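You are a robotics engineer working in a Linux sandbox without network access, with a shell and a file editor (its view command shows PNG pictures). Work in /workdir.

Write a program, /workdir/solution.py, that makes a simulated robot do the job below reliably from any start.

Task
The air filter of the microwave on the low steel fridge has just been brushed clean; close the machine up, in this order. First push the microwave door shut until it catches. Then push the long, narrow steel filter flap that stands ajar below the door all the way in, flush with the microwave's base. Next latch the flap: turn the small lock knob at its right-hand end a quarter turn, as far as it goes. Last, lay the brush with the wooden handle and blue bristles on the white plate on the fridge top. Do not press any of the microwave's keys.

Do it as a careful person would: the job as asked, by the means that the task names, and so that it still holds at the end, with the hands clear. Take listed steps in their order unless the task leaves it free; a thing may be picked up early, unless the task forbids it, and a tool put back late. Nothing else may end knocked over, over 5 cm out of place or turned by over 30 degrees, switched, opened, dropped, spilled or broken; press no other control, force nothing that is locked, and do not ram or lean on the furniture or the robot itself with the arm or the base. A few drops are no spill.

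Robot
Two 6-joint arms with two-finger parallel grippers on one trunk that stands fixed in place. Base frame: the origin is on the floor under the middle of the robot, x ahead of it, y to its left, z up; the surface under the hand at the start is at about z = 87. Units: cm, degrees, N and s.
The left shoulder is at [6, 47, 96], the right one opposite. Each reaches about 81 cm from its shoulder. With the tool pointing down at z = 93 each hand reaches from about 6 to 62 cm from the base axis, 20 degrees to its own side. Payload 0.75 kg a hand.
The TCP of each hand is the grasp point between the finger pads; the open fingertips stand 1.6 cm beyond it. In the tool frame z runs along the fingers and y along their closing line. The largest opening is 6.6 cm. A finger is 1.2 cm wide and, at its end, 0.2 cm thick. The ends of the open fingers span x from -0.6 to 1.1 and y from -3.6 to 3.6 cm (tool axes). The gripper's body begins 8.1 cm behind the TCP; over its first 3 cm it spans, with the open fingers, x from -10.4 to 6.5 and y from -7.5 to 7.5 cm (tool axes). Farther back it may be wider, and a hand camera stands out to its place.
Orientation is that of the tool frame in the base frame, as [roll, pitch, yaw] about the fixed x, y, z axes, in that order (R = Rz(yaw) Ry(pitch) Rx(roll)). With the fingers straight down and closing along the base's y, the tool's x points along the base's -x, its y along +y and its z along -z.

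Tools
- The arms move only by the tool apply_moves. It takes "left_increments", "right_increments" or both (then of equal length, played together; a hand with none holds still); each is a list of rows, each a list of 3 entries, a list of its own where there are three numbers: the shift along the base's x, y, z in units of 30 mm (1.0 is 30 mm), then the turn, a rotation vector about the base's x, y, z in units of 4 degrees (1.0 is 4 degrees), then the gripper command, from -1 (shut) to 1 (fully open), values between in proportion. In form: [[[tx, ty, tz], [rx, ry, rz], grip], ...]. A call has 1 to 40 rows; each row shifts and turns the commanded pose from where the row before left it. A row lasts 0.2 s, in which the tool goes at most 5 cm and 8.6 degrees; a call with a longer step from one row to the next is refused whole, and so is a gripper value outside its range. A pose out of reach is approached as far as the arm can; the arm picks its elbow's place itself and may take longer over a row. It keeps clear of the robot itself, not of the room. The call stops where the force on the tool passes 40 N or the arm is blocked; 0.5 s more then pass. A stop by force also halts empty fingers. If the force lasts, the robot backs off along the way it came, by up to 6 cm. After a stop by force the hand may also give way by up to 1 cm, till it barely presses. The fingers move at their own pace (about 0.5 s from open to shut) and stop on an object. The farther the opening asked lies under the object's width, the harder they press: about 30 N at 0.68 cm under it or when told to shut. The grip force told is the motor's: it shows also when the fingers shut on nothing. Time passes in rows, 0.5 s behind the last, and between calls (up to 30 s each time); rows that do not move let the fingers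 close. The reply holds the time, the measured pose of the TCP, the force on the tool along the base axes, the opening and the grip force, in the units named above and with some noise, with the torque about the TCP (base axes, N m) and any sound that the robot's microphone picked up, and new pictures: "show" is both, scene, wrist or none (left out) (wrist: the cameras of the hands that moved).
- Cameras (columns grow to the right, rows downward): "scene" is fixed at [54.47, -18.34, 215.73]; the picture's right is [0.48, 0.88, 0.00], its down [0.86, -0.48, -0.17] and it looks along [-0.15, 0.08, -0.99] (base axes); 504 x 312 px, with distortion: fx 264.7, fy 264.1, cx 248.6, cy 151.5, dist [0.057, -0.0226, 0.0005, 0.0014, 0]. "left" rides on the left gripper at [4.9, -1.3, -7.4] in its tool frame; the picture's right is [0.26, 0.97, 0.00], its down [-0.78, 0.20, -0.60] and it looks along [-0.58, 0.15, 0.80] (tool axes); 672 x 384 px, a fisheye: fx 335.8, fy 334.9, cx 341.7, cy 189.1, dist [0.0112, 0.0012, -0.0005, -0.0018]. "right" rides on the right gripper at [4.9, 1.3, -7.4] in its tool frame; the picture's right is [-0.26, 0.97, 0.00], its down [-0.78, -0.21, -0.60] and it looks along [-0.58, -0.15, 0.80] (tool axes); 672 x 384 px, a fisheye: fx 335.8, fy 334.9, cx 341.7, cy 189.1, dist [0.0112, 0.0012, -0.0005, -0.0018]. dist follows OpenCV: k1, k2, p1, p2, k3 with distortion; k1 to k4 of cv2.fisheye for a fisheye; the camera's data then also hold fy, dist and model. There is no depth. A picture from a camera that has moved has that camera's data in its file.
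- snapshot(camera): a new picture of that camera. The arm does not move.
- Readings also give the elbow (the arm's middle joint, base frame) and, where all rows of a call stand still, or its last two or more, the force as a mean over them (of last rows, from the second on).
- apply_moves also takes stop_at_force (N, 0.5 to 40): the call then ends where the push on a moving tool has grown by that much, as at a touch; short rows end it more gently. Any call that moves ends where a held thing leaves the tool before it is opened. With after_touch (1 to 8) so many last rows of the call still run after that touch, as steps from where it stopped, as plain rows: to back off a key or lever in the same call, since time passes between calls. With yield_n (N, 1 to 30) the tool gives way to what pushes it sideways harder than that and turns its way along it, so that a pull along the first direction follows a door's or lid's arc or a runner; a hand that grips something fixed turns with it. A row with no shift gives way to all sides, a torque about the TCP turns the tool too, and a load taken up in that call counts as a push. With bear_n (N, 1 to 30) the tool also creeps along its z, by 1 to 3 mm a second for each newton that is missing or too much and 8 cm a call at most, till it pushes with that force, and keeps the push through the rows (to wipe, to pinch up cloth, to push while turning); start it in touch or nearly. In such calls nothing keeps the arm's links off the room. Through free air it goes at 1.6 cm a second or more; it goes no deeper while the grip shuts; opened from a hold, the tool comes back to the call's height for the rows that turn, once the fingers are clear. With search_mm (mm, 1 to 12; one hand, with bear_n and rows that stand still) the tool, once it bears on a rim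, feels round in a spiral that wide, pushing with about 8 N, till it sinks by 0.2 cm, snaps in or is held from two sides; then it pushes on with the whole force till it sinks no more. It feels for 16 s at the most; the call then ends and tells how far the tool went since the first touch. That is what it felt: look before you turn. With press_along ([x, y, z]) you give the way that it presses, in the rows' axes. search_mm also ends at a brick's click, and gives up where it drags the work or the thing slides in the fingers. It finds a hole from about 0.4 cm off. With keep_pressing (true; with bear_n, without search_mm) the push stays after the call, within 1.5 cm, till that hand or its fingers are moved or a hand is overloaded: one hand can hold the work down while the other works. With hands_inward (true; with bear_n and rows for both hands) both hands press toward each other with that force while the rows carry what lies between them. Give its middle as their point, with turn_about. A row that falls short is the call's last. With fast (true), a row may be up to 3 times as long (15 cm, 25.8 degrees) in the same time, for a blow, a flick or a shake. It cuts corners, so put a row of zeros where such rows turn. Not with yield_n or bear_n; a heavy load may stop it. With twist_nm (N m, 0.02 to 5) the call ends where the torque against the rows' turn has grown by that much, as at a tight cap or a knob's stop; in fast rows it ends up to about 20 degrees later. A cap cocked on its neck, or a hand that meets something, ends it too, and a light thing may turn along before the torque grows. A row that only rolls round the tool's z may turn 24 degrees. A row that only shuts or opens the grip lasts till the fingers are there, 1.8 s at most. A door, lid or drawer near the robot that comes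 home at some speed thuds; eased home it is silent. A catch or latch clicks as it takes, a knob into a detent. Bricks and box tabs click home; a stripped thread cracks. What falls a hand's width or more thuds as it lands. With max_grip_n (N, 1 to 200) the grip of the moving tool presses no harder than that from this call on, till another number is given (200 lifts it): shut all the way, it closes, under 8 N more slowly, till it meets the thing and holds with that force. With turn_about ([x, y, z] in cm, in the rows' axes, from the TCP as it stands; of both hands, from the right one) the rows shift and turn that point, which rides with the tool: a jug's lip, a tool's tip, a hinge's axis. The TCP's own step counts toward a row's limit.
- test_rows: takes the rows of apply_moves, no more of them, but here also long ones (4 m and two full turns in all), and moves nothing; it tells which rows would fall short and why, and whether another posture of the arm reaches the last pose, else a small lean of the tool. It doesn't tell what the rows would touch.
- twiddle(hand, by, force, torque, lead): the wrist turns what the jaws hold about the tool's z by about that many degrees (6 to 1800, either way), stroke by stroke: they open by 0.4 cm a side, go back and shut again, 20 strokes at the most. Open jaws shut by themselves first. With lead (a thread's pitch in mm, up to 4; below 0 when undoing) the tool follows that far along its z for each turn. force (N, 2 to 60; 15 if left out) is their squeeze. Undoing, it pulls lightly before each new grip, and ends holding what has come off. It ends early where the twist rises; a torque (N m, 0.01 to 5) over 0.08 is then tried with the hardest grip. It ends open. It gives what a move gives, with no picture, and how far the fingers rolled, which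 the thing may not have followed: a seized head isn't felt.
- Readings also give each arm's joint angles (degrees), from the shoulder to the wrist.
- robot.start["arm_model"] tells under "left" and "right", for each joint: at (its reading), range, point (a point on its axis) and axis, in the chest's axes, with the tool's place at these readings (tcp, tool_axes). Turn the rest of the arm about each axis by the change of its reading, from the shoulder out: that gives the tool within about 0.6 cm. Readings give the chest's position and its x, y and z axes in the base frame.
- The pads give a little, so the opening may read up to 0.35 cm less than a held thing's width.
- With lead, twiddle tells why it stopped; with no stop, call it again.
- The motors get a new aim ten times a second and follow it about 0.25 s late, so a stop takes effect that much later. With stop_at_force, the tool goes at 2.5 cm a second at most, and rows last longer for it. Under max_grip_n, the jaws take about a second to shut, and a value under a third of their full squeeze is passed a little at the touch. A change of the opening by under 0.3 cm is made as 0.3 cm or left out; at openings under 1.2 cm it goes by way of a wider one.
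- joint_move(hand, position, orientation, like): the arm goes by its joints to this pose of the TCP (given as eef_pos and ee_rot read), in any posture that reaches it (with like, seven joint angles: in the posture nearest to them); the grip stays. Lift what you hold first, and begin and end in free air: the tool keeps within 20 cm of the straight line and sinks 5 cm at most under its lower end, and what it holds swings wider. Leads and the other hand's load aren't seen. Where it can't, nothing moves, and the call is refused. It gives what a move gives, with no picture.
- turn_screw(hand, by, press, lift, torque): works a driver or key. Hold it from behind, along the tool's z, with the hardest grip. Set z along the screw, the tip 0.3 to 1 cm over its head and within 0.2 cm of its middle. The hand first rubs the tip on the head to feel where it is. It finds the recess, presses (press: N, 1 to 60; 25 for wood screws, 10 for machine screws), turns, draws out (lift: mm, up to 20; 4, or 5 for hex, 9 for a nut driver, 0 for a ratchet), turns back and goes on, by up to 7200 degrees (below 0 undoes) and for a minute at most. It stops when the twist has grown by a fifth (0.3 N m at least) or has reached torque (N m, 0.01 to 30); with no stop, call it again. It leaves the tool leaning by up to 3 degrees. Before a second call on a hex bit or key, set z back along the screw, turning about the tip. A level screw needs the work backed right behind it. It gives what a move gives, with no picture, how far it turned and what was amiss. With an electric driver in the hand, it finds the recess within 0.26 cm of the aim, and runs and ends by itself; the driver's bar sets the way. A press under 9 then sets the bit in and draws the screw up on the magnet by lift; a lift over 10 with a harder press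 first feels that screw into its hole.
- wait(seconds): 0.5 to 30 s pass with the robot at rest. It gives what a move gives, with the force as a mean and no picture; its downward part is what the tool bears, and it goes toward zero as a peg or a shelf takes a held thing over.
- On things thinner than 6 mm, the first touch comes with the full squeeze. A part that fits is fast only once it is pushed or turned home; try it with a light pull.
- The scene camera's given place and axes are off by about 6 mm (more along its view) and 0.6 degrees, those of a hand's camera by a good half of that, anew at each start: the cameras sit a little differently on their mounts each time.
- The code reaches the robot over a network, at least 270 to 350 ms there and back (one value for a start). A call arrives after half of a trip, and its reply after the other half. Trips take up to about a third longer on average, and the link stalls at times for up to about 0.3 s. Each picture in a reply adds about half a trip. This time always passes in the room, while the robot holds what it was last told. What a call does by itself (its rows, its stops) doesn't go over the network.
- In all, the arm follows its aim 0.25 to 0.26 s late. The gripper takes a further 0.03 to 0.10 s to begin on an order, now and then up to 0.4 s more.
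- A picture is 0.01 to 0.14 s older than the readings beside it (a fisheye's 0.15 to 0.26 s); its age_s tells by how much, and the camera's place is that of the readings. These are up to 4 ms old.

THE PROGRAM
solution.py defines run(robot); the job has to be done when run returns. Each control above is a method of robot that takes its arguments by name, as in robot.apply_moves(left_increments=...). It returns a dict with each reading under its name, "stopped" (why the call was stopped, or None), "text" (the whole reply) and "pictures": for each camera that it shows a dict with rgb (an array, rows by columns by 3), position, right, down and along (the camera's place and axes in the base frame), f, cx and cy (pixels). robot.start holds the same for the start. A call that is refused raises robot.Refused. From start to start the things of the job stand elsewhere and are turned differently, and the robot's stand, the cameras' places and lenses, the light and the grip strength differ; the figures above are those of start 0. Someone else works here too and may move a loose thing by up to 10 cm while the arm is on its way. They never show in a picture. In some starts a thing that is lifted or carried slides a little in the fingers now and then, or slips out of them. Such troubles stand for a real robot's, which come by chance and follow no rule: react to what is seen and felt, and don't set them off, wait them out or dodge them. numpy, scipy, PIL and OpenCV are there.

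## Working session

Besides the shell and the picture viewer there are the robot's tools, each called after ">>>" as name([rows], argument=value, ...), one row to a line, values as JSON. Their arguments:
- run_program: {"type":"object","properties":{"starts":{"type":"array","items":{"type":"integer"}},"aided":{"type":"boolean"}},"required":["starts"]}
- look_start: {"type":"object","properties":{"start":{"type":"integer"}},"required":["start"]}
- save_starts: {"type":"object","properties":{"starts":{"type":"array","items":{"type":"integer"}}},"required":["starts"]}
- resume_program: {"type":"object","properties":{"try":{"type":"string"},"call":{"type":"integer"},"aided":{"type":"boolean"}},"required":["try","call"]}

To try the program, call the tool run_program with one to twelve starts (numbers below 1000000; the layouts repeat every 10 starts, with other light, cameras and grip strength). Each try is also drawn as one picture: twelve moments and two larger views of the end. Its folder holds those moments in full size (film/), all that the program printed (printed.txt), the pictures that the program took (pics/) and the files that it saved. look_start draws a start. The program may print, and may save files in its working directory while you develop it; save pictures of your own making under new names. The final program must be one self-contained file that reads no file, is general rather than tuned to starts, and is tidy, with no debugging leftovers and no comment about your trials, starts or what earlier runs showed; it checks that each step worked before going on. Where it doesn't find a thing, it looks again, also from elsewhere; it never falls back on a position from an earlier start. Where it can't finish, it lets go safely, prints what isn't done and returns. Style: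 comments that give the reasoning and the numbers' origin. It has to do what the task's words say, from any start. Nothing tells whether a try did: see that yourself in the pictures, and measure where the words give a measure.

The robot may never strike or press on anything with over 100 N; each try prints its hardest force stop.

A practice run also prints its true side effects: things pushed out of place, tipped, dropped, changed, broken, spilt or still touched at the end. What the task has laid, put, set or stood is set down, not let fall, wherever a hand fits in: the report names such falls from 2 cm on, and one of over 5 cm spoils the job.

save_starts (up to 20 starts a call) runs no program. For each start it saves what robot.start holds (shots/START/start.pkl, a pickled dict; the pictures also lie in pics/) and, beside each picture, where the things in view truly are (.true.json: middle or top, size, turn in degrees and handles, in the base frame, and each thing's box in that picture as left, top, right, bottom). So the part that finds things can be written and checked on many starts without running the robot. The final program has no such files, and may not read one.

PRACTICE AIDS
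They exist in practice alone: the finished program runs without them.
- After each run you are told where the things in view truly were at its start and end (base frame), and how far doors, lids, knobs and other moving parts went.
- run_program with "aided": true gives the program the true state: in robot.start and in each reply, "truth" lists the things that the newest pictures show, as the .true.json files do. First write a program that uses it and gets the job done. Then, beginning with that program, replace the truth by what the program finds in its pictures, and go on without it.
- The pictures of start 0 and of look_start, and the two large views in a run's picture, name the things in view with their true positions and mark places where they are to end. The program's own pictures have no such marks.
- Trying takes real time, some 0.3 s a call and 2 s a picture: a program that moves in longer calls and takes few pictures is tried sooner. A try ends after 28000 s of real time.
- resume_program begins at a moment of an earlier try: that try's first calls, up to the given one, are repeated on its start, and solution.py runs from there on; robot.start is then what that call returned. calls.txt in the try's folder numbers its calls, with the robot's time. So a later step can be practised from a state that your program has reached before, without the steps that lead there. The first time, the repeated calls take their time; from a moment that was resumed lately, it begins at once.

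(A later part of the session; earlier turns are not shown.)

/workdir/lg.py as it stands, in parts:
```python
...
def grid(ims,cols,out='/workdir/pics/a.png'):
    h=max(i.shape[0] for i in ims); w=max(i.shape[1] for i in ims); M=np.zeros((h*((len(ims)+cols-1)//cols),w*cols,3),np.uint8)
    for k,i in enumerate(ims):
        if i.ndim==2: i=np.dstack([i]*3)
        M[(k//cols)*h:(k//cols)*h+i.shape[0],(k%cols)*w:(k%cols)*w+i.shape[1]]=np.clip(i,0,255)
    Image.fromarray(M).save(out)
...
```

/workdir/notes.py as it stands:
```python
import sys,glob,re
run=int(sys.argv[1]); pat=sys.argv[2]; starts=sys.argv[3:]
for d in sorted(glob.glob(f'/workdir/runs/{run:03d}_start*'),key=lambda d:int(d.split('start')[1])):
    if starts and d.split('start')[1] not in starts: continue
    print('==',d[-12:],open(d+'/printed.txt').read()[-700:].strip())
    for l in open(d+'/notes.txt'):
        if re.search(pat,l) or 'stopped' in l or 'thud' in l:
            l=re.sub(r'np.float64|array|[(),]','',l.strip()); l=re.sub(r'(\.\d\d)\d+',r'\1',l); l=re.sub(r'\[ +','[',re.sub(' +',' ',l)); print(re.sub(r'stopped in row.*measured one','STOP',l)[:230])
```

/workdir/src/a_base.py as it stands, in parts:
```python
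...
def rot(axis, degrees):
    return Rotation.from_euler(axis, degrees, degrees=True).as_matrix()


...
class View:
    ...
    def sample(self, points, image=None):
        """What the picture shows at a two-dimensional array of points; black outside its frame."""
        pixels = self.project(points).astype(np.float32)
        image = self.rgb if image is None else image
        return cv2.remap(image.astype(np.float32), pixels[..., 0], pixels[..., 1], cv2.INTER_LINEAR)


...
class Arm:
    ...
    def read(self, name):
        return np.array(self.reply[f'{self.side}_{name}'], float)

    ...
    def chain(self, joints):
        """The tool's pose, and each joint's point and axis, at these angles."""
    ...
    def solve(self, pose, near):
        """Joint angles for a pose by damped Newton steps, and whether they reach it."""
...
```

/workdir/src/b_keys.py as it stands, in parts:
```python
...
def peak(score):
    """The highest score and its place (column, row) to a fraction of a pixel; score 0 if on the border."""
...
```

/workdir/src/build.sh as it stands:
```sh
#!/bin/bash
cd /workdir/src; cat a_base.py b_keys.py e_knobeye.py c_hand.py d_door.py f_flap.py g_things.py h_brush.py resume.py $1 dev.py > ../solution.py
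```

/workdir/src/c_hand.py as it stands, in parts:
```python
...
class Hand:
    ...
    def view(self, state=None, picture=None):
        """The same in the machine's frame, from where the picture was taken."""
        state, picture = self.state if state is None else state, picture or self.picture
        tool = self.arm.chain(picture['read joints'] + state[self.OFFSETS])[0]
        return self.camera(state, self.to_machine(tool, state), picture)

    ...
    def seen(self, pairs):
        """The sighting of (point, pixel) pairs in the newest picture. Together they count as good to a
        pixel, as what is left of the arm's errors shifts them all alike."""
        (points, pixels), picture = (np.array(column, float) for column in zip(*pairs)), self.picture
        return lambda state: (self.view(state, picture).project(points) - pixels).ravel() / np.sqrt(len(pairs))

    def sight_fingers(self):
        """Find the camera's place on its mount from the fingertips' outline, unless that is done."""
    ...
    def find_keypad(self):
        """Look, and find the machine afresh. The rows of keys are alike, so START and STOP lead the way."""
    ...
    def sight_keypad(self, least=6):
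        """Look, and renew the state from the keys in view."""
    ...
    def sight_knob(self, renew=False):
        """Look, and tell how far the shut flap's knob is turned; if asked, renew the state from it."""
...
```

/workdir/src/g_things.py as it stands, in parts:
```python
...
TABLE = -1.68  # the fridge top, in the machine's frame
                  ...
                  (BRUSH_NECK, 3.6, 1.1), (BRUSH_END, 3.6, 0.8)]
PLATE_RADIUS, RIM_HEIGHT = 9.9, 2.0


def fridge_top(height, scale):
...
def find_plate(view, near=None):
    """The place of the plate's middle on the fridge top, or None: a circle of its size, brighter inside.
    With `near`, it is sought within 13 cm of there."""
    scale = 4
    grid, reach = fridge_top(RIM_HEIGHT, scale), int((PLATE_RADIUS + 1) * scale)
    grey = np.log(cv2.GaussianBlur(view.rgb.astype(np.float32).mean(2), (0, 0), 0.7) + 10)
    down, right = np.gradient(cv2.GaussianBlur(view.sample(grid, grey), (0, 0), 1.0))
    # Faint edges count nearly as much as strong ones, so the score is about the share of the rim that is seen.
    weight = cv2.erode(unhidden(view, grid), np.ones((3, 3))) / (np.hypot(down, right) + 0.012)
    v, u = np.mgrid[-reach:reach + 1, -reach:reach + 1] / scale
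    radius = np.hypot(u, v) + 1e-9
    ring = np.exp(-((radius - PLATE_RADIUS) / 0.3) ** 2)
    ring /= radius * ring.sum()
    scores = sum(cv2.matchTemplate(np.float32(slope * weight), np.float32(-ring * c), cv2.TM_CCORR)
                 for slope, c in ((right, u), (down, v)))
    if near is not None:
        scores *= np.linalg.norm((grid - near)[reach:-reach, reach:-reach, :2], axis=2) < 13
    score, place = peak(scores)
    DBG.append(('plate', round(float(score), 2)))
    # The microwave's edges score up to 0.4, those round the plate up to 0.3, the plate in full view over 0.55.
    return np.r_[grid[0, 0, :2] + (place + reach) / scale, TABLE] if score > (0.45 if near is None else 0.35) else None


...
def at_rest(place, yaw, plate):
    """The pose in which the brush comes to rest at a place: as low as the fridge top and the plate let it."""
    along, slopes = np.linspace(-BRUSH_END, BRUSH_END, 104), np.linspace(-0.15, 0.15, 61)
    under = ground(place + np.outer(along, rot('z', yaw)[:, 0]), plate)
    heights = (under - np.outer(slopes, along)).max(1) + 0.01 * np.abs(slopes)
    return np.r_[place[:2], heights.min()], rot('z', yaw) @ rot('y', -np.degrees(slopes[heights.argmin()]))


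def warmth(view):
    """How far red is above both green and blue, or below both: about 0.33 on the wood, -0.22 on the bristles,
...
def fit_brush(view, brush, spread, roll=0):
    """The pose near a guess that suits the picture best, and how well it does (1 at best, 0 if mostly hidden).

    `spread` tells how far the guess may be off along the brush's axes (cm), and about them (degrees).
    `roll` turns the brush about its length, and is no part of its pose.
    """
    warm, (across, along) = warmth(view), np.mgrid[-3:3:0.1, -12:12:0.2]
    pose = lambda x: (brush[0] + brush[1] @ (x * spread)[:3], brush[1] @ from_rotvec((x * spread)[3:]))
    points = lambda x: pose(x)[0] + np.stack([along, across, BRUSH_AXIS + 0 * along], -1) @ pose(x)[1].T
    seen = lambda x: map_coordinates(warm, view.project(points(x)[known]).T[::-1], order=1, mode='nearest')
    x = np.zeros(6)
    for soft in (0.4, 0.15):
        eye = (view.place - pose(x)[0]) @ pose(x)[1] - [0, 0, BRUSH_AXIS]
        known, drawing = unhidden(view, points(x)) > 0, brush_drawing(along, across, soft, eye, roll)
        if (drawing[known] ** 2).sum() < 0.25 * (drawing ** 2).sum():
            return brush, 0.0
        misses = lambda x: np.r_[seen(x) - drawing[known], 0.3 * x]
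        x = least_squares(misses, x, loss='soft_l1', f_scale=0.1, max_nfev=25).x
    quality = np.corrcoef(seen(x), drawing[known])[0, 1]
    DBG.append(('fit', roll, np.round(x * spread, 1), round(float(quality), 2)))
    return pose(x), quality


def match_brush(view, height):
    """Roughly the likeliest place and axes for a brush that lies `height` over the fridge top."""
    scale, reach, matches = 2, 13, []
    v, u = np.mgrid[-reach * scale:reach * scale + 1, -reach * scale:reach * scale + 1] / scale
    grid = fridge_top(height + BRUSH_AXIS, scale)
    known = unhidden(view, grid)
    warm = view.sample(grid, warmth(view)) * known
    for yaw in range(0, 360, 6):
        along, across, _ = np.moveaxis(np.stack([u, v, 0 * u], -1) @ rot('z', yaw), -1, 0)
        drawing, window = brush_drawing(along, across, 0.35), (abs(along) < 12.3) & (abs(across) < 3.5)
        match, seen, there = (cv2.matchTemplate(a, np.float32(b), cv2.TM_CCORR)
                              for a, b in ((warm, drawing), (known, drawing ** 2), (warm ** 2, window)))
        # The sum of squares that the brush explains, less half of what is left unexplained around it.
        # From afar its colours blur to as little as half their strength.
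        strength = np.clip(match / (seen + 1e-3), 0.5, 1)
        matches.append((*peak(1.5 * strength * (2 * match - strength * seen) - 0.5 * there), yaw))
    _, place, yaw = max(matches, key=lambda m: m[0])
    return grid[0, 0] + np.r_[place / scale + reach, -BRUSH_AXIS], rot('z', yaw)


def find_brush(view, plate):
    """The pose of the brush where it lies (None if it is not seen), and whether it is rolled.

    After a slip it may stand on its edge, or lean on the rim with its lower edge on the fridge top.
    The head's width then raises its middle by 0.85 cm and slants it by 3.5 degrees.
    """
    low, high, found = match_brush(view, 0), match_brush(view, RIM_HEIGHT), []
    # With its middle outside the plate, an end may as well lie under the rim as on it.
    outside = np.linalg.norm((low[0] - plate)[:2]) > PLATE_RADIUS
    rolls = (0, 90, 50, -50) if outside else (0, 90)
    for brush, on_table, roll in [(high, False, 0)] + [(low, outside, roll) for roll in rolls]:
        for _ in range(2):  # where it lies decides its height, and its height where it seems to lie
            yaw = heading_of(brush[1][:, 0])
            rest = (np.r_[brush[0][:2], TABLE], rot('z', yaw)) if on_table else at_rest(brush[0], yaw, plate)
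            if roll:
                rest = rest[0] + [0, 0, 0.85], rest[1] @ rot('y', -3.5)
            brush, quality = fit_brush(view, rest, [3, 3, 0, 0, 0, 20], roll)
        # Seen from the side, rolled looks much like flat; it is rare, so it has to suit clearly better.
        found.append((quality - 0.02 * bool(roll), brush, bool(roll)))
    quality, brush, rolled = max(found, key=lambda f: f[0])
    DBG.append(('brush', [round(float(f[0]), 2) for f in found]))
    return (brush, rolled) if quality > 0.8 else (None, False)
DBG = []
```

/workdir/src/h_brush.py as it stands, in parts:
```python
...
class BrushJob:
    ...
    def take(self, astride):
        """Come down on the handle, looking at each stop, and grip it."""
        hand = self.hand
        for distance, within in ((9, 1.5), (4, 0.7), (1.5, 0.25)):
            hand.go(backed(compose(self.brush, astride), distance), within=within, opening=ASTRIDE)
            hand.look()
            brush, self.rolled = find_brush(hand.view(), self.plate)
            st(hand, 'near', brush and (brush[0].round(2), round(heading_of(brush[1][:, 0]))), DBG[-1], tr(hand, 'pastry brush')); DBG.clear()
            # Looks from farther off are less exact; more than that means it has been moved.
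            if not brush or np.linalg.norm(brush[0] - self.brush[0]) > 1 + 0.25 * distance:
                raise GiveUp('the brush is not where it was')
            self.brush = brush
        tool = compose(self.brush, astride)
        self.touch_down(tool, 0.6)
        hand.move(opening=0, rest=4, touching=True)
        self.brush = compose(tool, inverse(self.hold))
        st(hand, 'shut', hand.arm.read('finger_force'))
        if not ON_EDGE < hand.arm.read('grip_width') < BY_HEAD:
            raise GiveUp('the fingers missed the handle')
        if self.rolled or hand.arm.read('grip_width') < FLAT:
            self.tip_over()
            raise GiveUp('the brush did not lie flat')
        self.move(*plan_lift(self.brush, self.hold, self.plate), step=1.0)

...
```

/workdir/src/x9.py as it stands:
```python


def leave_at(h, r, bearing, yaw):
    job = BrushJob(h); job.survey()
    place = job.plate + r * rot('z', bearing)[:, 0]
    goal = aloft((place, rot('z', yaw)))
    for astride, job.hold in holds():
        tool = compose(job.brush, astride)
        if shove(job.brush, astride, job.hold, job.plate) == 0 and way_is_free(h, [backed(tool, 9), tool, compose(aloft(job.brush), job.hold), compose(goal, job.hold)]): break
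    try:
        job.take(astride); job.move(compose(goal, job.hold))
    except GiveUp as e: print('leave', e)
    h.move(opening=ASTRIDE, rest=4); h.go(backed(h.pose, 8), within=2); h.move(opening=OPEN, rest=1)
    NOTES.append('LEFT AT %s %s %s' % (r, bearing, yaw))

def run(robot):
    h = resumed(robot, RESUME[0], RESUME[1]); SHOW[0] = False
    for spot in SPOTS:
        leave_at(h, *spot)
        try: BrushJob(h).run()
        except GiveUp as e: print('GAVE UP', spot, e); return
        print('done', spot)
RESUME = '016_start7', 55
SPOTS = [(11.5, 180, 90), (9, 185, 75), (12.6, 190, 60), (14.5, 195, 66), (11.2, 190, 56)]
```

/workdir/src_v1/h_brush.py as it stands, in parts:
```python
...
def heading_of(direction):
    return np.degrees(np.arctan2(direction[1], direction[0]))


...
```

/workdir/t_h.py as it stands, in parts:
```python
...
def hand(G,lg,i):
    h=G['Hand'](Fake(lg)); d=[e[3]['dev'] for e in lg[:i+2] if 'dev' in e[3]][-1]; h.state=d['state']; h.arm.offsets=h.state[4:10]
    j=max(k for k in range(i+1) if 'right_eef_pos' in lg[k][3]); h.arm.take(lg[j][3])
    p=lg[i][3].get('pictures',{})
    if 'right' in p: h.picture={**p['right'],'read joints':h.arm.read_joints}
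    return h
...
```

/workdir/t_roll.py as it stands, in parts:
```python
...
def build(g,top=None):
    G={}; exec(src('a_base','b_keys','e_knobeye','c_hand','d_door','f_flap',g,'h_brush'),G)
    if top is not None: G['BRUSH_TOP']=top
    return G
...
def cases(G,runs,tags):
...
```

```bash
cd /workdir && cat > replay.py <<'X'
"""Replay the pictures of an un-aided try: calibrate as the program did, then test find_brush."""
import pickle,glob,json,sys,numpy as np
from PIL import Image
from t_roll import build
np.set_printoptions(precision=2,suppress=True,linewidth=170)
class R: pass
def replay(G,d,start):
    r=R(); r.start=pickle.load(open(f'shots/{start}/start.pkl','rb'))
    p0=json.load(open(d+'/pics/000_right.json')); p0['rgb']=np.asarray(Image.open(d+'/pics/000_right.png').convert('RGB'))
    h=G['Hand'](r); q=[h.arm.read_joints]
    def load(n):
        p=json.load(open(f'{d}/pics/{n:03d}_right.json')); p['rgb']=np.asarray(Image.open(f'{d}/pics/{n:03d}_right.png').convert('RGB'))
        v=G['View'](p); turn=v.axes@h.mount[1].T; turn=G['from_rotvec'](G['to_rotvec'](turn)); pose=(v.place-turn@h.mount[0],turn)
        j=q[-1]
        for x in G['between'](h.arm.chain(j)[0],pose,3,7): j,ok=h.arm.solve(x,j)
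        assert ok; q.append(j); h.arm.read_joints=j; h.picture={**p,'read joints':j}
        if n<77: h.brightest=np.maximum(h.brightest,p['rgb'].max(2))
    h.look=lambda:None
    ns=[int(f.split('/')[-1][:3]) for f in sorted(glob.glob(d+'/pics/*right.png'))][1:]
    load(ns[0]); a=[h.find_keypad()]
    load(ns[1]); a+=[h.sight_keypad()]
    load(ns[2]); a+=[h.sight_keypad()]; h.sight_fingers()
    for n in ns[3:5]: load(n); a+=[h.sight_keypad(3)]
    for n in ns[5:7]: load(n); a+=[h.sight_knob(True)]
    first=[int(f.split('/')[-1][:3]) for f in sorted(glob.glob(d+'/pics/*scene.png'))][1]
    k=ns.index(first-1); load(ns[k-1]); a+=[h.sight_keypad(3)]
    print(a,h.state)
    for n in ns[k:]: load(n); yield n,h
if __name__=='__main__':
    G=build('g_things'); plate=None
    for n,h in replay(G,'runs/023_start25005',25005):
        if n>100: break
        v=h.view()
        if plate is None: plate=G['find_plate'](v)
        G['DBG'].clear(); b,rl=G['find_brush'](v,plate)
        print(n,b and (b[0],round(G['heading_of'](b[1][:,0]))),rl,G['DBG'][-1],[(m[0],round(G['heading_of'](m[1][:,0]))) for m in (G['match_brush'](v,0),G['match_brush'](v,2))])
X
python3 replay.py
```

```text
[True, True, True, True, True, np.float64(-0.09212637467480866), np.float64(-0.1291553189347286), True] [ 53.72 -10.87  88.89  -0.54  -0.86   0.01  -0.49   2.08   0.85   1.53  -0.     0.02   0.16  -0.11   0.04  -0.06]
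75 (array([ -0.1 , -22.33,  -1.68]), 117) False ('brush', [0.97, 0.97, 0.86, 0.85, 0.92]) [(array([  0.07, -22.51,  -1.68]), 114), (array([ -1.14, -22.15,   0.32]), 114)]
78 (array([  0.02, -22.1 ,  -1.68]), 117) False ('brush', [0.97, 0.97, 0.82, 0.84, 0.8]) [(array([  0.51, -22.78,  -1.68]), 114), (array([ -2.08, -17.19,   0.32]), 114)]
81 (array([  0.09, -22.01,  -1.68]), 116) False ('brush', [0.81, 0.95, 0.88, 0.77, 0.8]) [(array([  0.54, -22.83,  -1.68]), 114), (array([ 39.19, -23.91,   0.32]), -18)]
88 (array([ -0.1 , -22.3 ,  -1.68]), 117) False ('brush', [0.97, 0.97, 0.86, 0.85, 0.92]) [(array([  0.08, -22.49,  -1.68]), 114), (array([ -1.12, -22.11,   0.32]), 114)]
91 (array([ -0.22, -21.62,  -1.68]), 117) False ('brush', [0.98, 0.97, 0.81, 0.85, 0.79]) [(array([  0.53, -22.76,  -1.68]), 114), (array([ -1.91, -17.28,   0.32]), 114)]
94 (array([  0.1 , -22.01,  -1.68]), 116) False ('brush', [0.89, 0.95, 0.89, 0.77, 0.77]) [(array([  0.53, -22.87,  -1.68]), 114), (array([ 39.63, -23.89,   0.32]), -18)]
96 (array([  0.13, -21.99,  -1.68]), 116) False ('brush', [0.0, 0.94, 0.19, 0.7, 0.68]) [(array([  0.55, -22.9 ,  -1.68]), 114), (array([ 23.07, -31.25,   0.32]), 84)]
```

```bash
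cd /workdir && cat > t_false.py <<'X'
from replay import *
G=build('g_things'); plate=None; rng=np.random.default_rng(0)
for n,h in replay(G,'runs/023_start25005',25005):
    if n>81: break
    if plate is None: plate=G['find_plate'](h.view())
    if n==81:
        for k in range(14):
            s=h.state+rng.normal(size=16)*0.05; v=h.view(s)
            G['DBG'].clear(); b,rl=G['find_brush'](v,plate)
            print(n,b and (b[0],round(G['heading_of'](b[1][:,0]))),rl,G['DBG'][-1],[(m[0],round(G['heading_of'](m[1][:,0]))) for m in (G['match_brush'](v,0),G['match_brush'](v,2))])
X
python3 t_false.py
```

```text
[True, True, True, True, True, np.float64(-0.09212637467480866), np.float64(-0.1291553189347286), True] [ 53.72 -10.87  88.89  -0.54  -0.86   0.01  -0.49   2.08   0.85   1.53  -0.     0.02   0.16  -0.11   0.04  -0.06]
81 (array([  0.04, -22.02,  -1.68]), 117) False ('brush', [0.89, 0.96, 0.88, 0.77, 0.8]) [(array([  0.51, -22.87,  -1.68]), 114), (array([ 39.16, -23.88,   0.32]), -18)]
81 (array([  0.05, -22.03,  -1.68]), 116) False ('brush', [0.9, 0.95, 0.88, 0.76, 0.78]) [(array([  0.5 , -22.89,  -1.68]), 114), (array([ 38.9 , -23.99,   0.32]), -18)]
81 (array([  0.05, -21.83,  -1.68]), 116) False ('brush', [0.91, 0.93, 0.9, 0.77, 0.79]) [(array([  0.41, -22.64,  -1.68]), 114), (array([ 38.68, -23.86,   0.32]), -18)]
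81 (array([  0.04, -22.12,  -1.68]), 117) False ('brush', [0.92, 0.95, 0.88, 0.78, 0.79]) [(array([  0.48, -22.97,  -1.68]), 114), (array([ 40.16, -24.34,   0.32]), -18)]
81 (array([ -0.11, -21.88,  -1.68]), 116) False ('brush', [0.87, 0.94, 0.76, 0.76, 0.78]) [(array([ -0.  , -22.73,  -1.68]), 120), (array([ 38.98, -23.97,   0.32]), -18)]
81 (array([  0.17, -21.96,  -1.68]), 116) False ('brush', [0.85, 0.94, 0.88, 0.76, 0.79]) [(array([  0.49, -22.71,  -1.68]), 114), (array([ 39.24, -23.9 ,   0.32]), -18)]
81 (array([  0.15, -22.15,  -1.68]), 117) False ('brush', [0.97, 0.97, 0.8, 0.77, 0.79]) [(array([  0.37, -23.16,  -1.68]), 120), (array([ -0.44, -20.03,   0.32]), 114)]
81 (array([ -0.03, -21.89,  -1.68]), 116) False ('brush', [0.9, 0.94, 0.72, 0.75, 0.78]) [(array([  0.05, -22.69,  -1.68]), 120), (array([ 38.88, -23.92,   0.32]), -18)]
81 (array([  0.17, -22.11,  -1.68]), 117) False ('brush', [0.89, 0.96, 0.88, 0.78, 0.79]) [(array([  0.59, -22.88,  -1.68]), 114), (array([ 40.17, -24.34,   0.32]), -18)]
81 (array([  0.06, -22.14,  -1.68]), 117) False ('brush', [0.88, 0.96, 0.87, 0.77, 0.79]) [(array([  0.51, -22.97,  -1.68]), 114), (array([ 39.24, -23.9 ,   0.32]), -18)]
81 (array([  0.03, -21.92,  -1.68]), 117) False ('brush', [0.84, 0.95, 0.88, 0.77, 0.78]) [(array([  0.51, -22.78,  -1.68]), 114), (array([ 39.22, -23.88,   0.32]), -18)]
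81 None False ('brush', [nan, 0.97, 0.84, 0.77, 0.78]) [(array([  0.48, -23.18,  -1.68]), 120), (array([ 42.08, -24.86,   0.32]), -18)]
81 (array([  0.16, -22.18,  -1.68]), 116) False ('brush', [0.52, 0.96, 0.87, 0.77, 0.79]) [(array([  0.55, -22.97,  -1.68]), 114), (array([ 40.2 , -24.37,   0.32]), -18)]
81 (array([  0.22, -22.07,  -1.68]), 117) False ('brush', [0.93, 0.95, 0.74, 0.76, 0.79]) [(array([  0.45, -23.02,  -1.68]), 120), (array([ 40.25, -24.34,   0.32]), -18)]
numpy/lib/_function_base_impl.py:3065: RuntimeWarning: invalid value encountered in divide
  c /= stddev[:, None]
numpy/lib/_function_base_impl.py:3066: RuntimeWarning: invalid value encountered in divide
  c /= stddev[None, :]
```

```bash
cd /workdir && cp -r src src_v2 && python3 - <<'X'
p='src/g_things.py'; s=open(p).read()
def rep(a,b):
    global s
    assert s.count(a)==1,a
    s=s.replace(a,b)
rep("""PLATE_RADIUS, RIM_HEIGHT = 9.9, 2.0
""","""PLATE_RADIUS, RIM_HEIGHT = 9.9, 2.0
STRAY = 13  # how far a thing may be from where it was seen: someone may move it by 10 cm, and sight is off too
""")
rep("With `near`, it is sought within 13 cm of there.","With `near`, it is sought only round there.")
rep("[reach:-reach, reach:-reach, :2], axis=2) < 13","[reach:-reach, reach:-reach, :2], axis=2) < STRAY")
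rep("""    quality = np.corrcoef(seen(x), drawing[known])[0, 1]
""","""    a, b = (values - values.mean() for values in (seen(x), drawing[known]))
    quality = a @ b / (np.linalg.norm(a) * np.linalg.norm(b) + 1e-3)  # their correlation; 0 for a blank patch
""")
rep("def match_brush(view, height):","def match_brush(view, height, near):")
rep("""    warm = view.sample(grid, warmth(view)) * known
""","""    warm = view.sample(grid, warmth(view)) * known
    middles = grid[reach * scale:-reach * scale, reach * scale:-reach * scale]
    too_far = near is not None and np.linalg.norm((middles - near)[..., :2], axis=2) > STRAY
""")
rep("""        matches.append((*peak(1.5 * strength * (2 * match - strength * seen) - 0.5 * there), yaw))
""","""        scores = 1.5 * strength * (2 * match - strength * seen) - 0.5 * there
        matches.append((*peak(np.where(too_far, scores.min(), scores)), yaw))
""")
rep("def find_brush(view, plate):","def find_brush(view, plate, near=None):")
rep("""    The head's width then raises its middle by 0.85 cm and slants it by 3.5 degrees.
""","""    The head's width then raises its middle by 0.85 cm and slants it by 3.5 degrees.
    A flat view from close by also suits a brush that lies far off, so then give `near`, its last place.
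""")
rep("low, high, found = match_brush(view, 0), match_brush(view, RIM_HEIGHT), []","low, high, found = match_brush(view, 0, near), match_brush(view, RIM_HEIGHT, near), []")
open(p,'w').write(s)
p='src/h_brush.py'; s=open(p).read()
rep("brush, self.rolled = find_brush(hand.view(), self.plate)","brush, self.rolled = find_brush(hand.view(), self.plate, self.brush[0])")
open(p,'w').write(s)
X
grep -n "def peak" -A8 src/b_keys.py
cat > t_false.py <<'X'
from replay import *
G=build('g_things'); plate=None; rng=np.random.default_rng(0)
for n,h in replay(G,'runs/023_start25005',25005):
    if n>96: break
    if plate is None: plate=G['find_plate'](h.view())
    if n in (81,96):
        for k in range(14 if n==81 else 5):
            s=h.state+rng.normal(size=16)*0.05; v=h.view(s)
            G['DBG'].clear(); b,rl=G['find_brush'](v,plate,np.array([0,-22.2,-1.68]))
            print(n,b and (b[0],round(G['heading_of'](b[1][:,0]))),rl,G['DBG'][-1])
X
python3 t_false.py
```

```text
32:def peak(score):
33-    """The highest score and its place (column, row) to a fraction of a pixel; score 0 if on the border."""
34-    j, i = np.unravel_index(score.argmax(), score.shape)
35-    if not (0 < i < score.shape[1] - 1 and 0 < j < score.shape[0] - 1):
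36-        return 0.0, np.zeros(2)
37-    vertex = lambda a, b, c: (a - c) / (2 * (a - 2 * b + c) - 1e-9)
38-    return score[j, i], np.array([i + vertex(*score[j, i - 1:i + 2]), j + vertex(*score[j - 1:j + 2, i])])
39-
40-
[True, True, True, True, True, np.float64(-0.09212637467480866), np.float64(-0.1291553189347286), True] [ 53.72 -10.87  88.89  -0.54  -0.86   0.01  -0.49   2.08   0.85   1.53  -0.     0.02   0.16  -0.11   0.04  -0.06]
81 (array([  0.04, -22.02,  -1.68]), 117) False ('brush', [0.96, 0.96, 0.88, 0.77, 0.8])
81 (array([  0.05, -22.03,  -1.68]), 116) False ('brush', [0.94, 0.95, 0.88, 0.76, 0.78])
81 (array([ -0.26, -21.28,  -1.68]), 117) False ('brush', [0.93, 0.93, 0.9, 0.77, 0.79])
81 (array([  0.04, -22.13,  -1.68]), 117) False ('brush', [0.95, 0.95, 0.88, 0.78, 0.79])
81 (array([ -0.11, -21.88,  -1.68]), 116) False ('brush', [0.94, 0.94, 0.76, 0.76, 0.78])
81 (array([  0.17, -21.96,  -1.68]), 116) False ('brush', [0.94, 0.94, 0.88, 0.76, 0.79])
81 (array([  0.15, -22.15,  -1.68]), 117) False ('brush', [0.97, 0.97, 0.8, 0.77, 0.79])
81 (array([ -0.03, -21.89,  -1.68]), 116) False ('brush', [0.93, 0.94, 0.72, 0.75, 0.78])
81 (array([  0.17, -22.11,  -1.68]), 117) False ('brush', [0.96, 0.96, 0.88, 0.78, 0.79])
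81 (array([  0.08, -22.13,  -1.68]), 117) False ('brush', [0.96, 0.96, 0.87, 0.77, 0.79])
81 (array([  0.03, -21.92,  -1.68]), 117) False ('brush', [0.95, 0.95, 0.88, 0.77, 0.78])
81 (array([  0.31, -22.28,  -1.68]), 117) False ('brush', [0.97, 0.97, 0.84, 0.77, 0.78])
81 (array([  0.16, -22.18,  -1.68]), 116) False ('brush', [0.96, 0.96, 0.87, 0.77, 0.79])
81 (array([  0.22, -22.07,  -1.68]), 117) False ('brush', [0.95, 0.95, 0.74, 0.76, 0.79])
96 (array([  0.19, -22.37,  -1.68]), 117) False ('brush', [0.0, 0.97, 0.65, 0.7, 0.59])
96 (array([  0.06, -21.72,  -1.68]), 116) False ('brush', [0.0, 0.9, 0.65, 0.68, 0.71])
96 (array([  0.19, -22.26,  -1.68]), 116) False ('brush', [0.0, 0.96, 0.12, 0.71, 0.69])
96 (array([  0.19, -22.18,  -1.68]), 117) False ('brush', [0.0, 0.97, 0.65, 0.71, 0.53])
96 (array([  0.32, -22.14,  -1.68]), 117) False ('brush', [0.0, 0.94, 0.65, 0.7, 0.6])
```

```bash
cd /workdir && src/build.sh x9.py
```

```text
(no output)
```

>>> resume_program(try="016_start7", call=55, aided=true)

```text
start 7: the program ran to its end; ended at 880 s after 324 calls; force stops 0; side effects: basting brush was dropped, not set down; pastry brush was let fall 5 cm into its place; picture: runs/027_start7/film.png
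truly, at the start (base frame, cm): microwave door middle [37.5, 20.7, 107.2], turned to 20.0 degrees (shut 0.0, open 105.0); air filter flap middle [39.8, 15.0, 88.6], turned to 15.0 degrees (shut 0.0, open 60.0); filter lock knob middle [32.8, -9.1, 88.7], turned to 90.0 degrees (shut 0.0, open 90.0); pastry brush middle [44.3, -30.7, 87.6], turned 74.0 degrees; side plate middle [63.4, -27.6, 88.0], turned 71.0 degrees; number two key middle [44.0, -9.7, 113.1], slid to -0.0 (shut 0.0, open 0.2); number four key middle [44.0, -9.7, 109.6], slid to -0.0 (shut 0.0, open 0.2); number six key middle [44.0, -9.7, 106.1], slid to -0.0 (shut 0.0, open 0.2); number eight key middle [44.0, -9.7, 102.5], slid to -0.0 (shut 0.0, open 0.2); number zero key middle [44.0, -9.7, 99.0], slid to -0.0 (shut 0.0, open 0.2); ten more seconds key middle [44.0, -8.6, 96.2], slid to -0.0 (shut 0.0, open 0.2); chicken wing flat middle [55.9, 16.8, 96.3], turned -66.0 degrees
truly, at the end (base frame, cm): microwave door middle [44.9, 19.4, 107.2], turned to 0.0 degrees (shut 0.0, open 105.0); air filter flap middle [46.6, 14.2, 88.6], turned to 0.0 degrees (shut 0.0, open 60.0); filter lock knob middle [46.1, -11.0, 88.6], turned to -0.0 degrees (shut 0.0, open 90.0); pastry brush middle [52.0, -30.3, 88.2], turned 84.0 degrees; side plate middle [63.9, -27.5, 88.0], turned 70.0 degrees; number zero key middle [44.0, -9.7, 99.0], slid to -0.0 (shut 0.0, open 0.2); number eight key middle [44.0, -9.7, 102.5], slid to -0.0 (shut 0.0, open 0.2); ten more seconds key middle [44.0, -8.6, 96.2], slid to -0.0 (shut 0.0, open 0.2); number six key middle [44.0, -9.7, 106.1], slid to -0.0 (shut 0.0, open 0.2); number nine key middle [44.0, -7.4, 99.0], slid to -0.0 (shut 0.0, open 0.2); number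 four key middle [44.0, -9.7, 109.6], slid to -0.0 (shut 0.0, open 0.2); number seven key middle [44.0, -7.4, 102.5], slid to -0.0 (shut 0.0, open 0.2); number five key middle [44.0, -7.4, 106.1], slid to -0.0 (shut 0.0, open 0.2); number two key middle [44.0, -9.7, 113.1], slid to -0.0 (shut 0.0, open 0.2); double portion key middle [44.0, -5.2, 96.2], slid to -0.0 (shut 0.0, open 0.2); start key middle [44.0, -5.2, 98.8], slid to -0.0 (shut 0.0, open 0.2)
truly, parts that move: microwave door turns from 0 (shut) to 105 (open) degrees: 20 at the start, 0 to 20 on the way, 0 at the end; air filter flap turns from 0 (shut) to 60 (open) degrees: 15 at the start, 0 to 15 on the way, 0 at the end; filter lock knob turns from 0 (shut) to 90 (open) degrees: 90 at the start, -0 to 90 on the way, -0 at the end; number two key slides from 0 (shut) to 2 (open) mm: -0 at the start, -0 to -0 on the way, -0 at the end; number four key slides from 0 (shut) to 2 (open) mm: -0 at the start, -0 to -0 on the way, -0 at the end; number six key slides from 0 (shut) to 2 (open) mm: -0 at the start, -0 to -0 on the way, -0 at the end; number eight key slides from 0 (shut) to 2 (open) mm: -0 at the start, -0 to -0 on the way, -0 at the end; number zero key slides from 0 (shut) to 2 (open) mm: -0 at the start, -0 to -0 on the way, -0 at the end
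done (11.5, 180, 90)
done (9, 185, 75)
done (12.6, 190, 60)
Once more: stopped in row 3 (right hand): the held thing left the tool.
Once more: the brush is not where it was.
Once more: the brush is not where it was.
Once more: the brush is not where it was.
Once more: the brush is not where it was.
Once more: the brush is not where it was.
Once more: the brush is not where it was.
Once more: the brush is not where it was.
Once more: the brush is not where it was.
Once more: the brush is not where it was.
GAVE UP (14.5, 195, 66) the brush does not come to lie on the plate
```

```bash
cd /workdir && python3 notes.py 27 '.' | awk '/LEFT AT 14.5/{f=1} f' | cut -c1-220 | head -42; python3 notes.py 27 'LEFT|held' | awk '/LEFT AT 12.6/{f=1} f' | cut -c1-200 | head
```

```text
LEFT AT 14.5 195 66
200 survey [8. -19.83 -1.68] [20.29 -16.6 -1.68] ['plate' 0.84 'brush' [0.97 0.97 0.95 0.71 0.96]] [7.2 -19.5 -0.5] 76.0 145 [19.9 -16.5 -0.7] 71.0 0 F [-6 -10 -9] 6.58
201 hold 60 0 -3 F [-6 -10 -9] 6.58
203 near [7.41 -20.09 -0.85] 77 'brush' [0.93 0.93 0.76 0.86 0.94] [7.2 -19.5 -0.5] 76.0 145 F [-12 2 -1] 4.98
205 near [7.36 -20.25 -0.87] 77 'brush' [0.91 0.91 0.74 0.85 0.94] [7.2 -19.5 -0.5] 76.0 145 F [1 -1 5] 4.98
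207 near [7.47 -20. -0.97] 76 'brush' [0.88 0.88 0.29 0.85 0.91] [7.2 -19.5 -0.5] 76.0 145 F [1 -2 5] 4.98
208 h 0.6 [-0.21 0.08 0.09] F [2 -1 6] 4.98
209 h 0.3 [0.04 0.01 0.22] F [-6 0 3] 4.98
210 h 0.0 [0.1 0.02 0.43] F [-5 -1 5] 4.98
212 shut 25.0 F [1 -1 -3] 0.61
218 survey [8.87 -19.71 -1.68] [20.34 -16.63 -1.68] ['plate' 0.79 'brush' [0.97 0.97 0.95 0.72 0.96]] [8.1 -19.4 -0.5] 84.0 144 [20. -16.6 -0.7] 70.0 0 F [-5 -9 -10] 6.54
219 hold 60 0 -3 F [-5 -9 -10] 6.54
221 near [8.49 -19.95 -0.85] 85 'brush' [0.93 0.92 0.79 0.87 0.94] [8.1 -19.4 -0.5] 84.0 144 F [-14 2 -2] 5.06
223 near [8.45 -20.14 -0.86] 85 'brush' [0.91 0.91 0.75 0.87 0.94] [8.1 -19.4 -0.5] 84.0 144 F [2 -1 5] 5.06
225 near [8.19 -23.52 -1.68] -96 'brush' [0.89 0.89 0.77 0.83 0.76] [8.1 -19.4 -0.5] 84.0 144 F [0 -1 5] 5.06
230 survey [8.85 -19.75 -1.68] [20.4 -16.69 -1.68] ['plate' 0.79 'brush' [0.97 0.97 0.95 0.69 0.96]] [8.1 -19.4 -0.5] 84.0 144 [20. -16.6 -0.7] 70.0 0 F [-6 -9 -11] 6.54
231 hold 60 0 -3 F [-6 -9 -11] 6.54
233 near [8.47 -20.05 -0.85] 85 'brush' [0.93 0.93 0.79 0.87 0.94] [8.1 -19.4 -0.5] 84.0 144 F [-14 2 -2] 5.06
235 near [8.45 -20.14 -0.86] 85 'brush' [0.91 0.91 0.76 0.87 0.94] [8.1 -19.4 -0.5] 84.0 144 F [1 -2 6] 5.06
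237 near [9.08 -16.3 -1.68] 83 'brush' [0.89 0.88 0.83 0.81 0.77] [8.1 -19.4 -0.5] 84.0 144 F [2 -1 5] 5.06
242 survey [8.9 -19.76 -1.68] [20.38 -16.71 -1.68] ['plate' 0.8 'brush' [0.97 0.97 0.95 0.71 0.96]] [8.1 -19.4 -0.5] 84.0 144 [20. -16.6 -0.7] 70.0 0 F [-6 -10 -10] 6.54
243 hold 60 0 -3 F [-6 -10 -10] 6.54
245 near [8.49 -19.91 -0.85] 85 'brush' [0.92 0.92 0.74 0.87 0.94] [8.1 -19.4 -0.5] 84.0 144 F [-14 1 -2] 5.06
247 near [8.44 -20.2 -0.86] 86 'brush' [0.91 0.92 0.76 0.86 0.94] [8.1 -19.4 -0.5] 84.0 144 F [0 -1 5] 5.06
249 near [9.13 -16.22 -1.68] 83 'brush' [0.88 0.88 0.84 0.8 0.74] [8.1 -19.4 -0.5] 84.0 144 F [2 0 6] 5.06
254 survey [8.87 -19.74 -1.68] [20.39 -16.66 -1.68] ['plate' 0.79 'brush' [0.97 0.97 0.95 0.66 0.96]] [8.1 -19.4 -0.5] 84.0 144 [20. -16.6 -0.7] 70.0 0 F [-7 -10 -10] 6.54
255 hold 60 0 -3 F [-7 -10 -10] 6.54
257 near [8.47 -19.95 -0.85] 85 'brush' [0.93 0.92 0.79 0.88 0.94] [8.1 -19.4 -0.5] 84.0 144 F [-14 1 -1] 5.06
259 near [8.46 -20.2 -0.86] 85 'brush' [0.91 0.91 0.75 0.86 0.94] [8.1 -19.4 -0.5] 84.0 144 F [-1 -1 4] 5.06
261 near [8.25 -23.3 -1.68] -96 'brush' [0.89 0.89 0.66 0.82 0.8] [8.1 -19.4 -0.5] 84.0 144 F [1 -1 6] 5.06
266 survey [8.89 -19.8 -1.68] [20.38 -16.72 -1.68] ['plate' 0.79 'brush' [0.97 0.97 0.95 0.71 0.96]] [8.1 -19.4 -0.5] 84.0 144 [20. -16.6 -0.7] 70.0 0 F [-5 -7 -9] 6.54
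267 hold 60 0 -3 F [-5 -7 -9] 6.54
269 near [8.48 -19.98 -0.85] 85 'brush' [0.92 0.92 0.74 0.87 0.94] [8.1 -19.4 -0.5] 84.0 144 F [-14 0 -2] 5.06
271 near [8.46 -20.19 -0.86] 85 'brush' [0.91 0.91 0.75 0.86 0.94] [8.1 -19.4 -0.5] 84.0 144 F [-3 -1 4] 5.06
273 near [9.13 -16.16 -1.68] 83 'brush' [0.88 0.88 0.73 0.8 0.76] [8.1 -19.4 -0.5] 84.0 144 F [2 -1 5] 5.06
278 survey [8.89 -19.76 -1.68] [20.41 -16.69 -1.68] ['plate' 0.8 'brush' [0.97 0.97 0.95 0.67 0.96]] [8.1 -19.4 -0.5] 84.0 144 [20. -16.6 -0.7] 70.0 0 F [-6 -9 -10] 6.54
279 hold 60 0 -3 F [-6 -9 -10] 6.54
281 near [8.44 -19.98 -0.84] 85 'brush' [0.92 0.93 0.75 0.87 0.94] [8.1 -19.4 -0.5] 84.0 144 F [-14 1 -2] 5.06
283 near [8.46 -20.12 -0.86] 85 'brush' [0.91 0.92 0.77 0.87 0.94] [8.1 -19.4 -0.5] 84.0 144 F [0 -1 6] 5.06
285 near [8.22 -23.48 -1.68] -95 'brush' [0.89 0.89 0.71 0.83 0.76] [8.1 -19.4 -0.5] 84.0 144 F [1 -1 5] 5.06
290 survey [8.9 -19.73 -1.68] [20.4 -16.71 -1.68] ['plate' 0.79 'brush' [0.97 0.97 0.95 0.72 0.96]] [8.1 -19.4 -0.5] 84.0 144 [20. -16.6 -0.7] 70.0 0 F [-5 -10 -11] 6.54
291 hold 60 0 -3 F [-5 -10 -11] 6.54
LEFT AT 12.6 190 60
156 held [4.6 -17.25 2.24] [4.66 -17.02 2.22] ['fit' 0 [0.2 0. -0. -0. 1.3 -0. ] 0.96] [4.3 -17.1 2.7] 64.0 179 F [1 0 -8] 1.89
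159 held [11.95 -17.05 2.48] [12.2 -16.83 2.45] ['fit' 0 [0.3 0. -0. -0. 1.3 -0.5] 0.96] [11.6 -17.2 2.9] 42.0 178 F [-13 -4 1] 1.89
162 held [18.97 -17.12 2.39] [19.1 -17.08 2.36] ['fit' 0 [0.1 -0. -0. 0. 0.5 0.1] 0.95] [18.2 -17.4 2.9] 20.0 177 F [-15 -6 0] 1.89
LEFT AT 14.5 195 66
```

```bash
cd /workdir && cp src_v2/g_things.py src_v2/h_brush.py src/ && python3 - <<'X'
p='src/g_things.py'; s=open(p).read()
def rep(a,b):
    global s
    assert s.count(a)==1,a
    s=s.replace(a,b)
rep("""    quality = np.corrcoef(seen(x), drawing[known])[0, 1]
""","""    a, b = (values - values.mean() for values in (seen(x), drawing[known]))
    quality = a @ b / (np.linalg.norm(a) * np.linalg.norm(b) + 1e-3)  # their correlation; 0 for a blank patch
""")
i=s.index("def find_brush("); j=s.index("DBG = []")
s=s[:i]+'''def find_brush(view, plate, last=None):
    """The pose of the brush where it lies (None if it is not seen), and whether it is rolled.

    After a slip it may stand on its edge, or lean on the rim with its lower edge on the fridge top.
    The head's width then raises its middle by 0.85 cm and slants it by 3.5 degrees.
    A flat view from close by also suits poses far from the true one, so it needs `last`, the pose seen before.
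    """
    guess, found = last or match_brush(view, 0), []
    # With its middle outside the plate, an end may as well lie under the rim as on it.
    outside = np.linalg.norm((guess[0] - plate)[:2]) > PLATE_RADIUS
    rolls = (0, 90, 50, -50) if outside else (0, 90)
    guesses = [(last or match_brush(view, RIM_HEIGHT), False, 0)] + [(guess, outside, roll) for roll in rolls]
    for brush, on_table, roll in guesses:
        for _ in range(2):  # where it lies decides its height, and its height where it seems to lie
            yaw = heading_of(brush[1][:, 0])
            rest = (np.r_[brush[0][:2], TABLE], rot('z', yaw)) if on_table else at_rest(brush[0], yaw, plate)
            if roll:
                rest = rest[0] + [0, 0, 0.85], rest[1] @ rot('y', -3.5)
            brush, quality = fit_brush(view, rest, [3, 3, 0, 0, 0, 20], roll)
        # Seen from the side, rolled looks much like flat; it is rare, so it has to suit clearly better.
        found.append((quality - 0.02 * bool(roll), brush, bool(roll)))
    quality, brush, rolled = max(found, key=lambda f: f[0])
    DBG.append(('brush', [round(float(f[0]), 2) for f in found]))
    return (brush, rolled) if quality > 0.8 else (None, False)
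'''+s[j:]
open(p,'w').write(s)
p='src/h_brush.py'; s=open(p).read()
rep("brush, self.rolled = find_brush(hand.view(), self.plate)","brush, self.rolled = find_brush(hand.view(), self.plate, self.brush)")
open(p,'w').write(s)
X
cat > t_track.py <<'X'
from t_roll import *
from multiprocessing import Pool
import cv2; cv2.setNumThreads(1)
G=build('g_things'); rot=G['rot']
def one(d):
    out=[]; last=None; k=0; seen=set()
    for d,i,tag,h,v,plate,c,t in cases(G,[d],('survey','near')):
        G['DBG'].clear()
        if tag=='survey':
            key=tuple(np.round(c,0)); skip=key in seen and '027' in d; seen.add(key)
            last=G['find_brush'](v,plate)[0]; k=0; continue
        if last is None: continue
        b,rl=G['find_brush'](v,plate,last); q=G['DBG'][-1][1]; k+=1
        moved=np.linalg.norm((c-last[0])[:2])
        if b is None: out.append((d,i,k,t['tilt'],moved,None,None,None,q)); last=None; continue
        err=(b[0]+[0,0,.55]-c)@rot('z',t['yaw']); step=np.linalg.norm((b[0]-last[0])[:2])
        out.append((d,i,k,t['tilt'],moved,step,err,rl,q)); last=b
    return out
if __name__=='__main__':
    runs=[d for p in sys.argv[1].split(',') for d in sorted(glob.glob(f'runs/{p}*'))]
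    with Pool(4) as p: res=sum(p.map(one,runs),[])
    flat=[]
    for r in res:
        tilt=min(r[3],180-r[3])
        if r[5] is None or tilt>12 or r[7] or r[4]>1.2 or np.abs(r[6]).max()>0.9: print(*[round(x,1) if isinstance(x,float) else x for x in r])
        else: flat.append(np.r_[r[6],r[5],max(r[8])])
    flat=np.array(flat); print(len(flat),'flat: mean',flat.mean(0),'sd',flat.std(0),'max step',flat[:,3].max(),'min q',np.sort(flat[:,4])[:5])
X
nproc; time OMP_NUM_THREADS=1 python3 t_track.py 027,022,021,014,016 | cut -c1-150
```

```text
2
/027_start7 203 1 145 0.9 0.7 [-0.55 -0.35  0.2 ] True [0.93, 0.93, 0.78, 0.85, 0.94]
/027_start7 205 2 145 0.7 0.2 [-0.76 -0.34  0.2 ] True [0.91, 0.91, 0.77, 0.87, 0.94]
/027_start7 207 3 145 0.8 0.4 [-1.17 -0.3   0.2 ] True [0.88, 0.88, 0.78, 0.85, 0.92]
/027_start7 221 1 144 0.8 0.5 [-0.55 -0.45  0.2 ] True [0.93, 0.93, 0.75, 0.88, 0.94]
/027_start7 223 2 144 0.7 0.2 [-0.8  -0.43  0.2 ] True [0.91, 0.91, 0.75, 0.88, 0.94]
/027_start7 225 3 144 0.9 0.2 [-1.01 -0.4   0.2 ] True [0.88, 0.88, 0.79, 0.88, 0.93]
/027_start7 233 1 144 0.8 0.5 [-0.63 -0.44  0.2 ] True [0.92, 0.92, 0.76, 0.87, 0.94]
/027_start7 235 2 144 0.8 0.1 [-0.77 -0.42  0.2 ] True [0.91, 0.91, 0.77, 0.87, 0.94]
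/027_start7 237 3 144 0.9 0.3 [-1.08 -0.37  0.2 ] True [0.89, 0.89, 0.77, 0.87, 0.93]
/027_start7 245 1 144 0.9 0.5 [-0.53 -0.44  0.2 ] True [0.92, 0.92, 0.78, 0.87, 0.94]
/027_start7 247 2 144 0.7 0.2 [-0.78 -0.43  0.2 ] True [0.91, 0.91, 0.76, 0.86, 0.94]
/027_start7 249 3 144 0.9 0.2 [-0.96 -0.4   0.2 ] True [0.88, 0.88, 0.77, 0.87, 0.93]
/027_start7 257 1 144 0.8 0.5 [-0.54 -0.43  0.2 ] True [0.92, 0.92, 0.79, 0.86, 0.94]
/027_start7 259 2 144 0.7 0.3 [-0.83 -0.43  0.2 ] True [0.91, 0.91, 0.76, 0.87, 0.94]
/027_start7 261 3 144 0.9 0.3 [-1.12 -0.4   0.2 ] True [0.88, 0.88, 0.75, 0.87, 0.92]
/027_start7 269 1 144 0.9 0.5 [-0.59 -0.44  0.2 ] True [0.92, 0.92, 0.77, 0.86, 0.94]
/027_start7 271 2 144 0.7 0.2 [-0.82 -0.44  0.2 ] True [0.91, 0.91, 0.74, 0.88, 0.94]
/027_start7 273 3 144 0.9 0.4 [-1.23 -0.37  0.2 ] True [0.87, 0.87, 0.77, 0.87, 0.93]
/027_start7 281 1 144 0.9 0.5 [-0.55 -0.39  0.2 ] True [0.92, 0.92, 0.74, 0.86, 0.94]
/027_start7 283 2 144 0.7 0.2 [-0.75 -0.42  0.2 ] True [0.91, 0.91, 0.77, 0.88, 0.94]
/027_start7 285 3 144 0.9 0.4 [-1.16 -0.39  0.19] True [0.89, 0.89, 0.77, 0.88, 0.93]
/027_start7 293 1 144 0.9 0.5 [-0.6  -0.43  0.2 ] True [0.93, 0.93, 0.78, 0.87, 0.94]
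/027_start7 295 2 144 0.7 0.2 [-0.79 -0.44  0.2 ] True [0.91, 0.91, 0.76, 0.87, 0.94]
/027_start7 297 3 144 0.9 0.4 [-1.18 -0.37  0.2 ] True [0.88, 0.88, 0.77, 0.87, 0.93]
/027_start7 305 1 144 0.9 0.5 [-0.54 -0.44  0.2 ] True [0.92, 0.92, 0.77, 0.87, 0.94]
/027_start7 307 2 144 0.7 0.3 [-0.81 -0.44  0.2 ] True [0.91, 0.91, 0.78, 0.87, 0.94]
/027_start7 309 3 144 0.9 0.2 [-1.  -0.4  0.2] True [0.88, 0.88, 0.76, 0.88, 0.93]
/027_start7 317 1 144 0.9 0.6 [-0.57 -0.43  0.2 ] True [0.93, 0.93, 0.78, 0.86, 0.94]
/027_start7 319 2 144 0.7 0.2 [-0.79 -0.44  0.2 ] True [0.91, 0.91, 0.76, 0.88, 0.94]
/027_start7 321 3 144 0.9 0.2 [-0.99 -0.39  0.2 ] True [0.88, 0.88, 0.77, 0.86, 0.93]
/022_start7 162 1 45 0.4 0.7 [-0.1  -0.43  0.  ] True [0.91, 0.91, 0.75, 0.86, 0.95]
/022_start7 164 2 45 0.4 0.1 [-0.19 -0.44 -0.  ] True [0.89, 0.89, 0.75, 0.86, 0.95]
/022_start7 166 3 45 0.5 0.0 [-0.19 -0.39  0.  ] True [0.85, 0.85, 0.77, 0.84, 0.94]
/022_start7 300 1 16 0.1 0.4 [-0.08 -0.36  0.16] False [0.96, 0.91, 0.63, 0.79, 0.87]
/022_start7 302 2 16 0.4 0.1 [-0.19 -0.36  0.15] False [0.94, 0.86, 0.65, 0.77, 0.84]
/022_start7 304 3 16 0.4 0.1 [-0.29 -0.36  0.14] False [0.93, 0.83, 0.65, 0.69, 0.81]
/021_start7 25 1 40 0.8 0.5 [-0.21 -0.4   0.1 ] True [0.93, 0.93, 0.74, 0.87, 0.95]
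/021_start7 27 2 40 0.4 0.2 [-0.42 -0.36  0.1 ] True [0.9, 0.9, 0.76, 0.85, 0.94]
/021_start7 29 3 40 0.6 0.3 [-0.77 -0.3   0.09] True [0.88, 0.88, 0.76, 0.84, 0.93]
/021_start7 102 1 15 0.2 0.3 [ 0.   -0.42  0.06] False [0.96, 0.92, 0.65, 0.79, 0.88]
/021_start7 104 2 15 0.4 0.1 [ 0.06 -0.43  0.05] False [0.95, 0.89, 0.65, 0.74, 0.85]
/021_start7 106 3 15 0.4 0.0 [ 0.05 -0.42  0.05] False [0.94, 0.83, 0.63, 0.7, 0.81]
/021_start7 162 1 7 0.4 3.7 [ 3.42 -0.   -1.95] False [0.92, 0.93, 0.65, 0.86, 0.82]
/021_start7 164 2 7 3.4 4.6 [-1.13 -0.35 -0.33] False [0.9, 0.9, 0.46]
/021_start7 166 3 7 1.2 0.2 [-1.32 -0.37 -0.36] False [0.87, 0.28, 0.75, 0.76, 0.81]
/021_start7 269 1 1 1.8 1.4 [-2.53  0.03  1.72] False [0.83, 0.83, 0.74]
/021_start7 277 1 1 1.9 1.5 [-2.54  0.05  1.68] False [0.84, 0.84, 0.76]
/021_start7 285 1 1 1.8 1.5 [-2.52  0.01  1.68] False [0.83, 0.83, 0.73]
/021_start7 293 1 1 2.1 1.3 [-2.62 -0.01  1.71] False [0.83, 0.83, 0.76]
/021_start7 301 1 1 2.0 1.5 [-2.59  0.    1.69] False [0.83, 0.83, 0.74]
/021_start7 309 1 1 1.8 1.5 [-2.55  0.03  1.69] False [0.84, 0.84, 0.77]
/021_start7 317 1 1 1.9 1.5 [-2.56  0.08  1.69] False [0.83, 0.83, 0.75]
/021_start7 325 1 1 1.8 1.6 [-2.61 -0.    1.69] False [0.83, 0.83, 0.73]
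117 flat: mean [-0.08 -0.15 -0.02  0.1   0.96] sd [0.15 0.25 0.05 0.09 0.01] max step 0.4434700829474729 min q [0.91 0.92 0.93 0.94 0.94]
real	6m43.457s
user	12m28.478s
sys	0m14.384s
```

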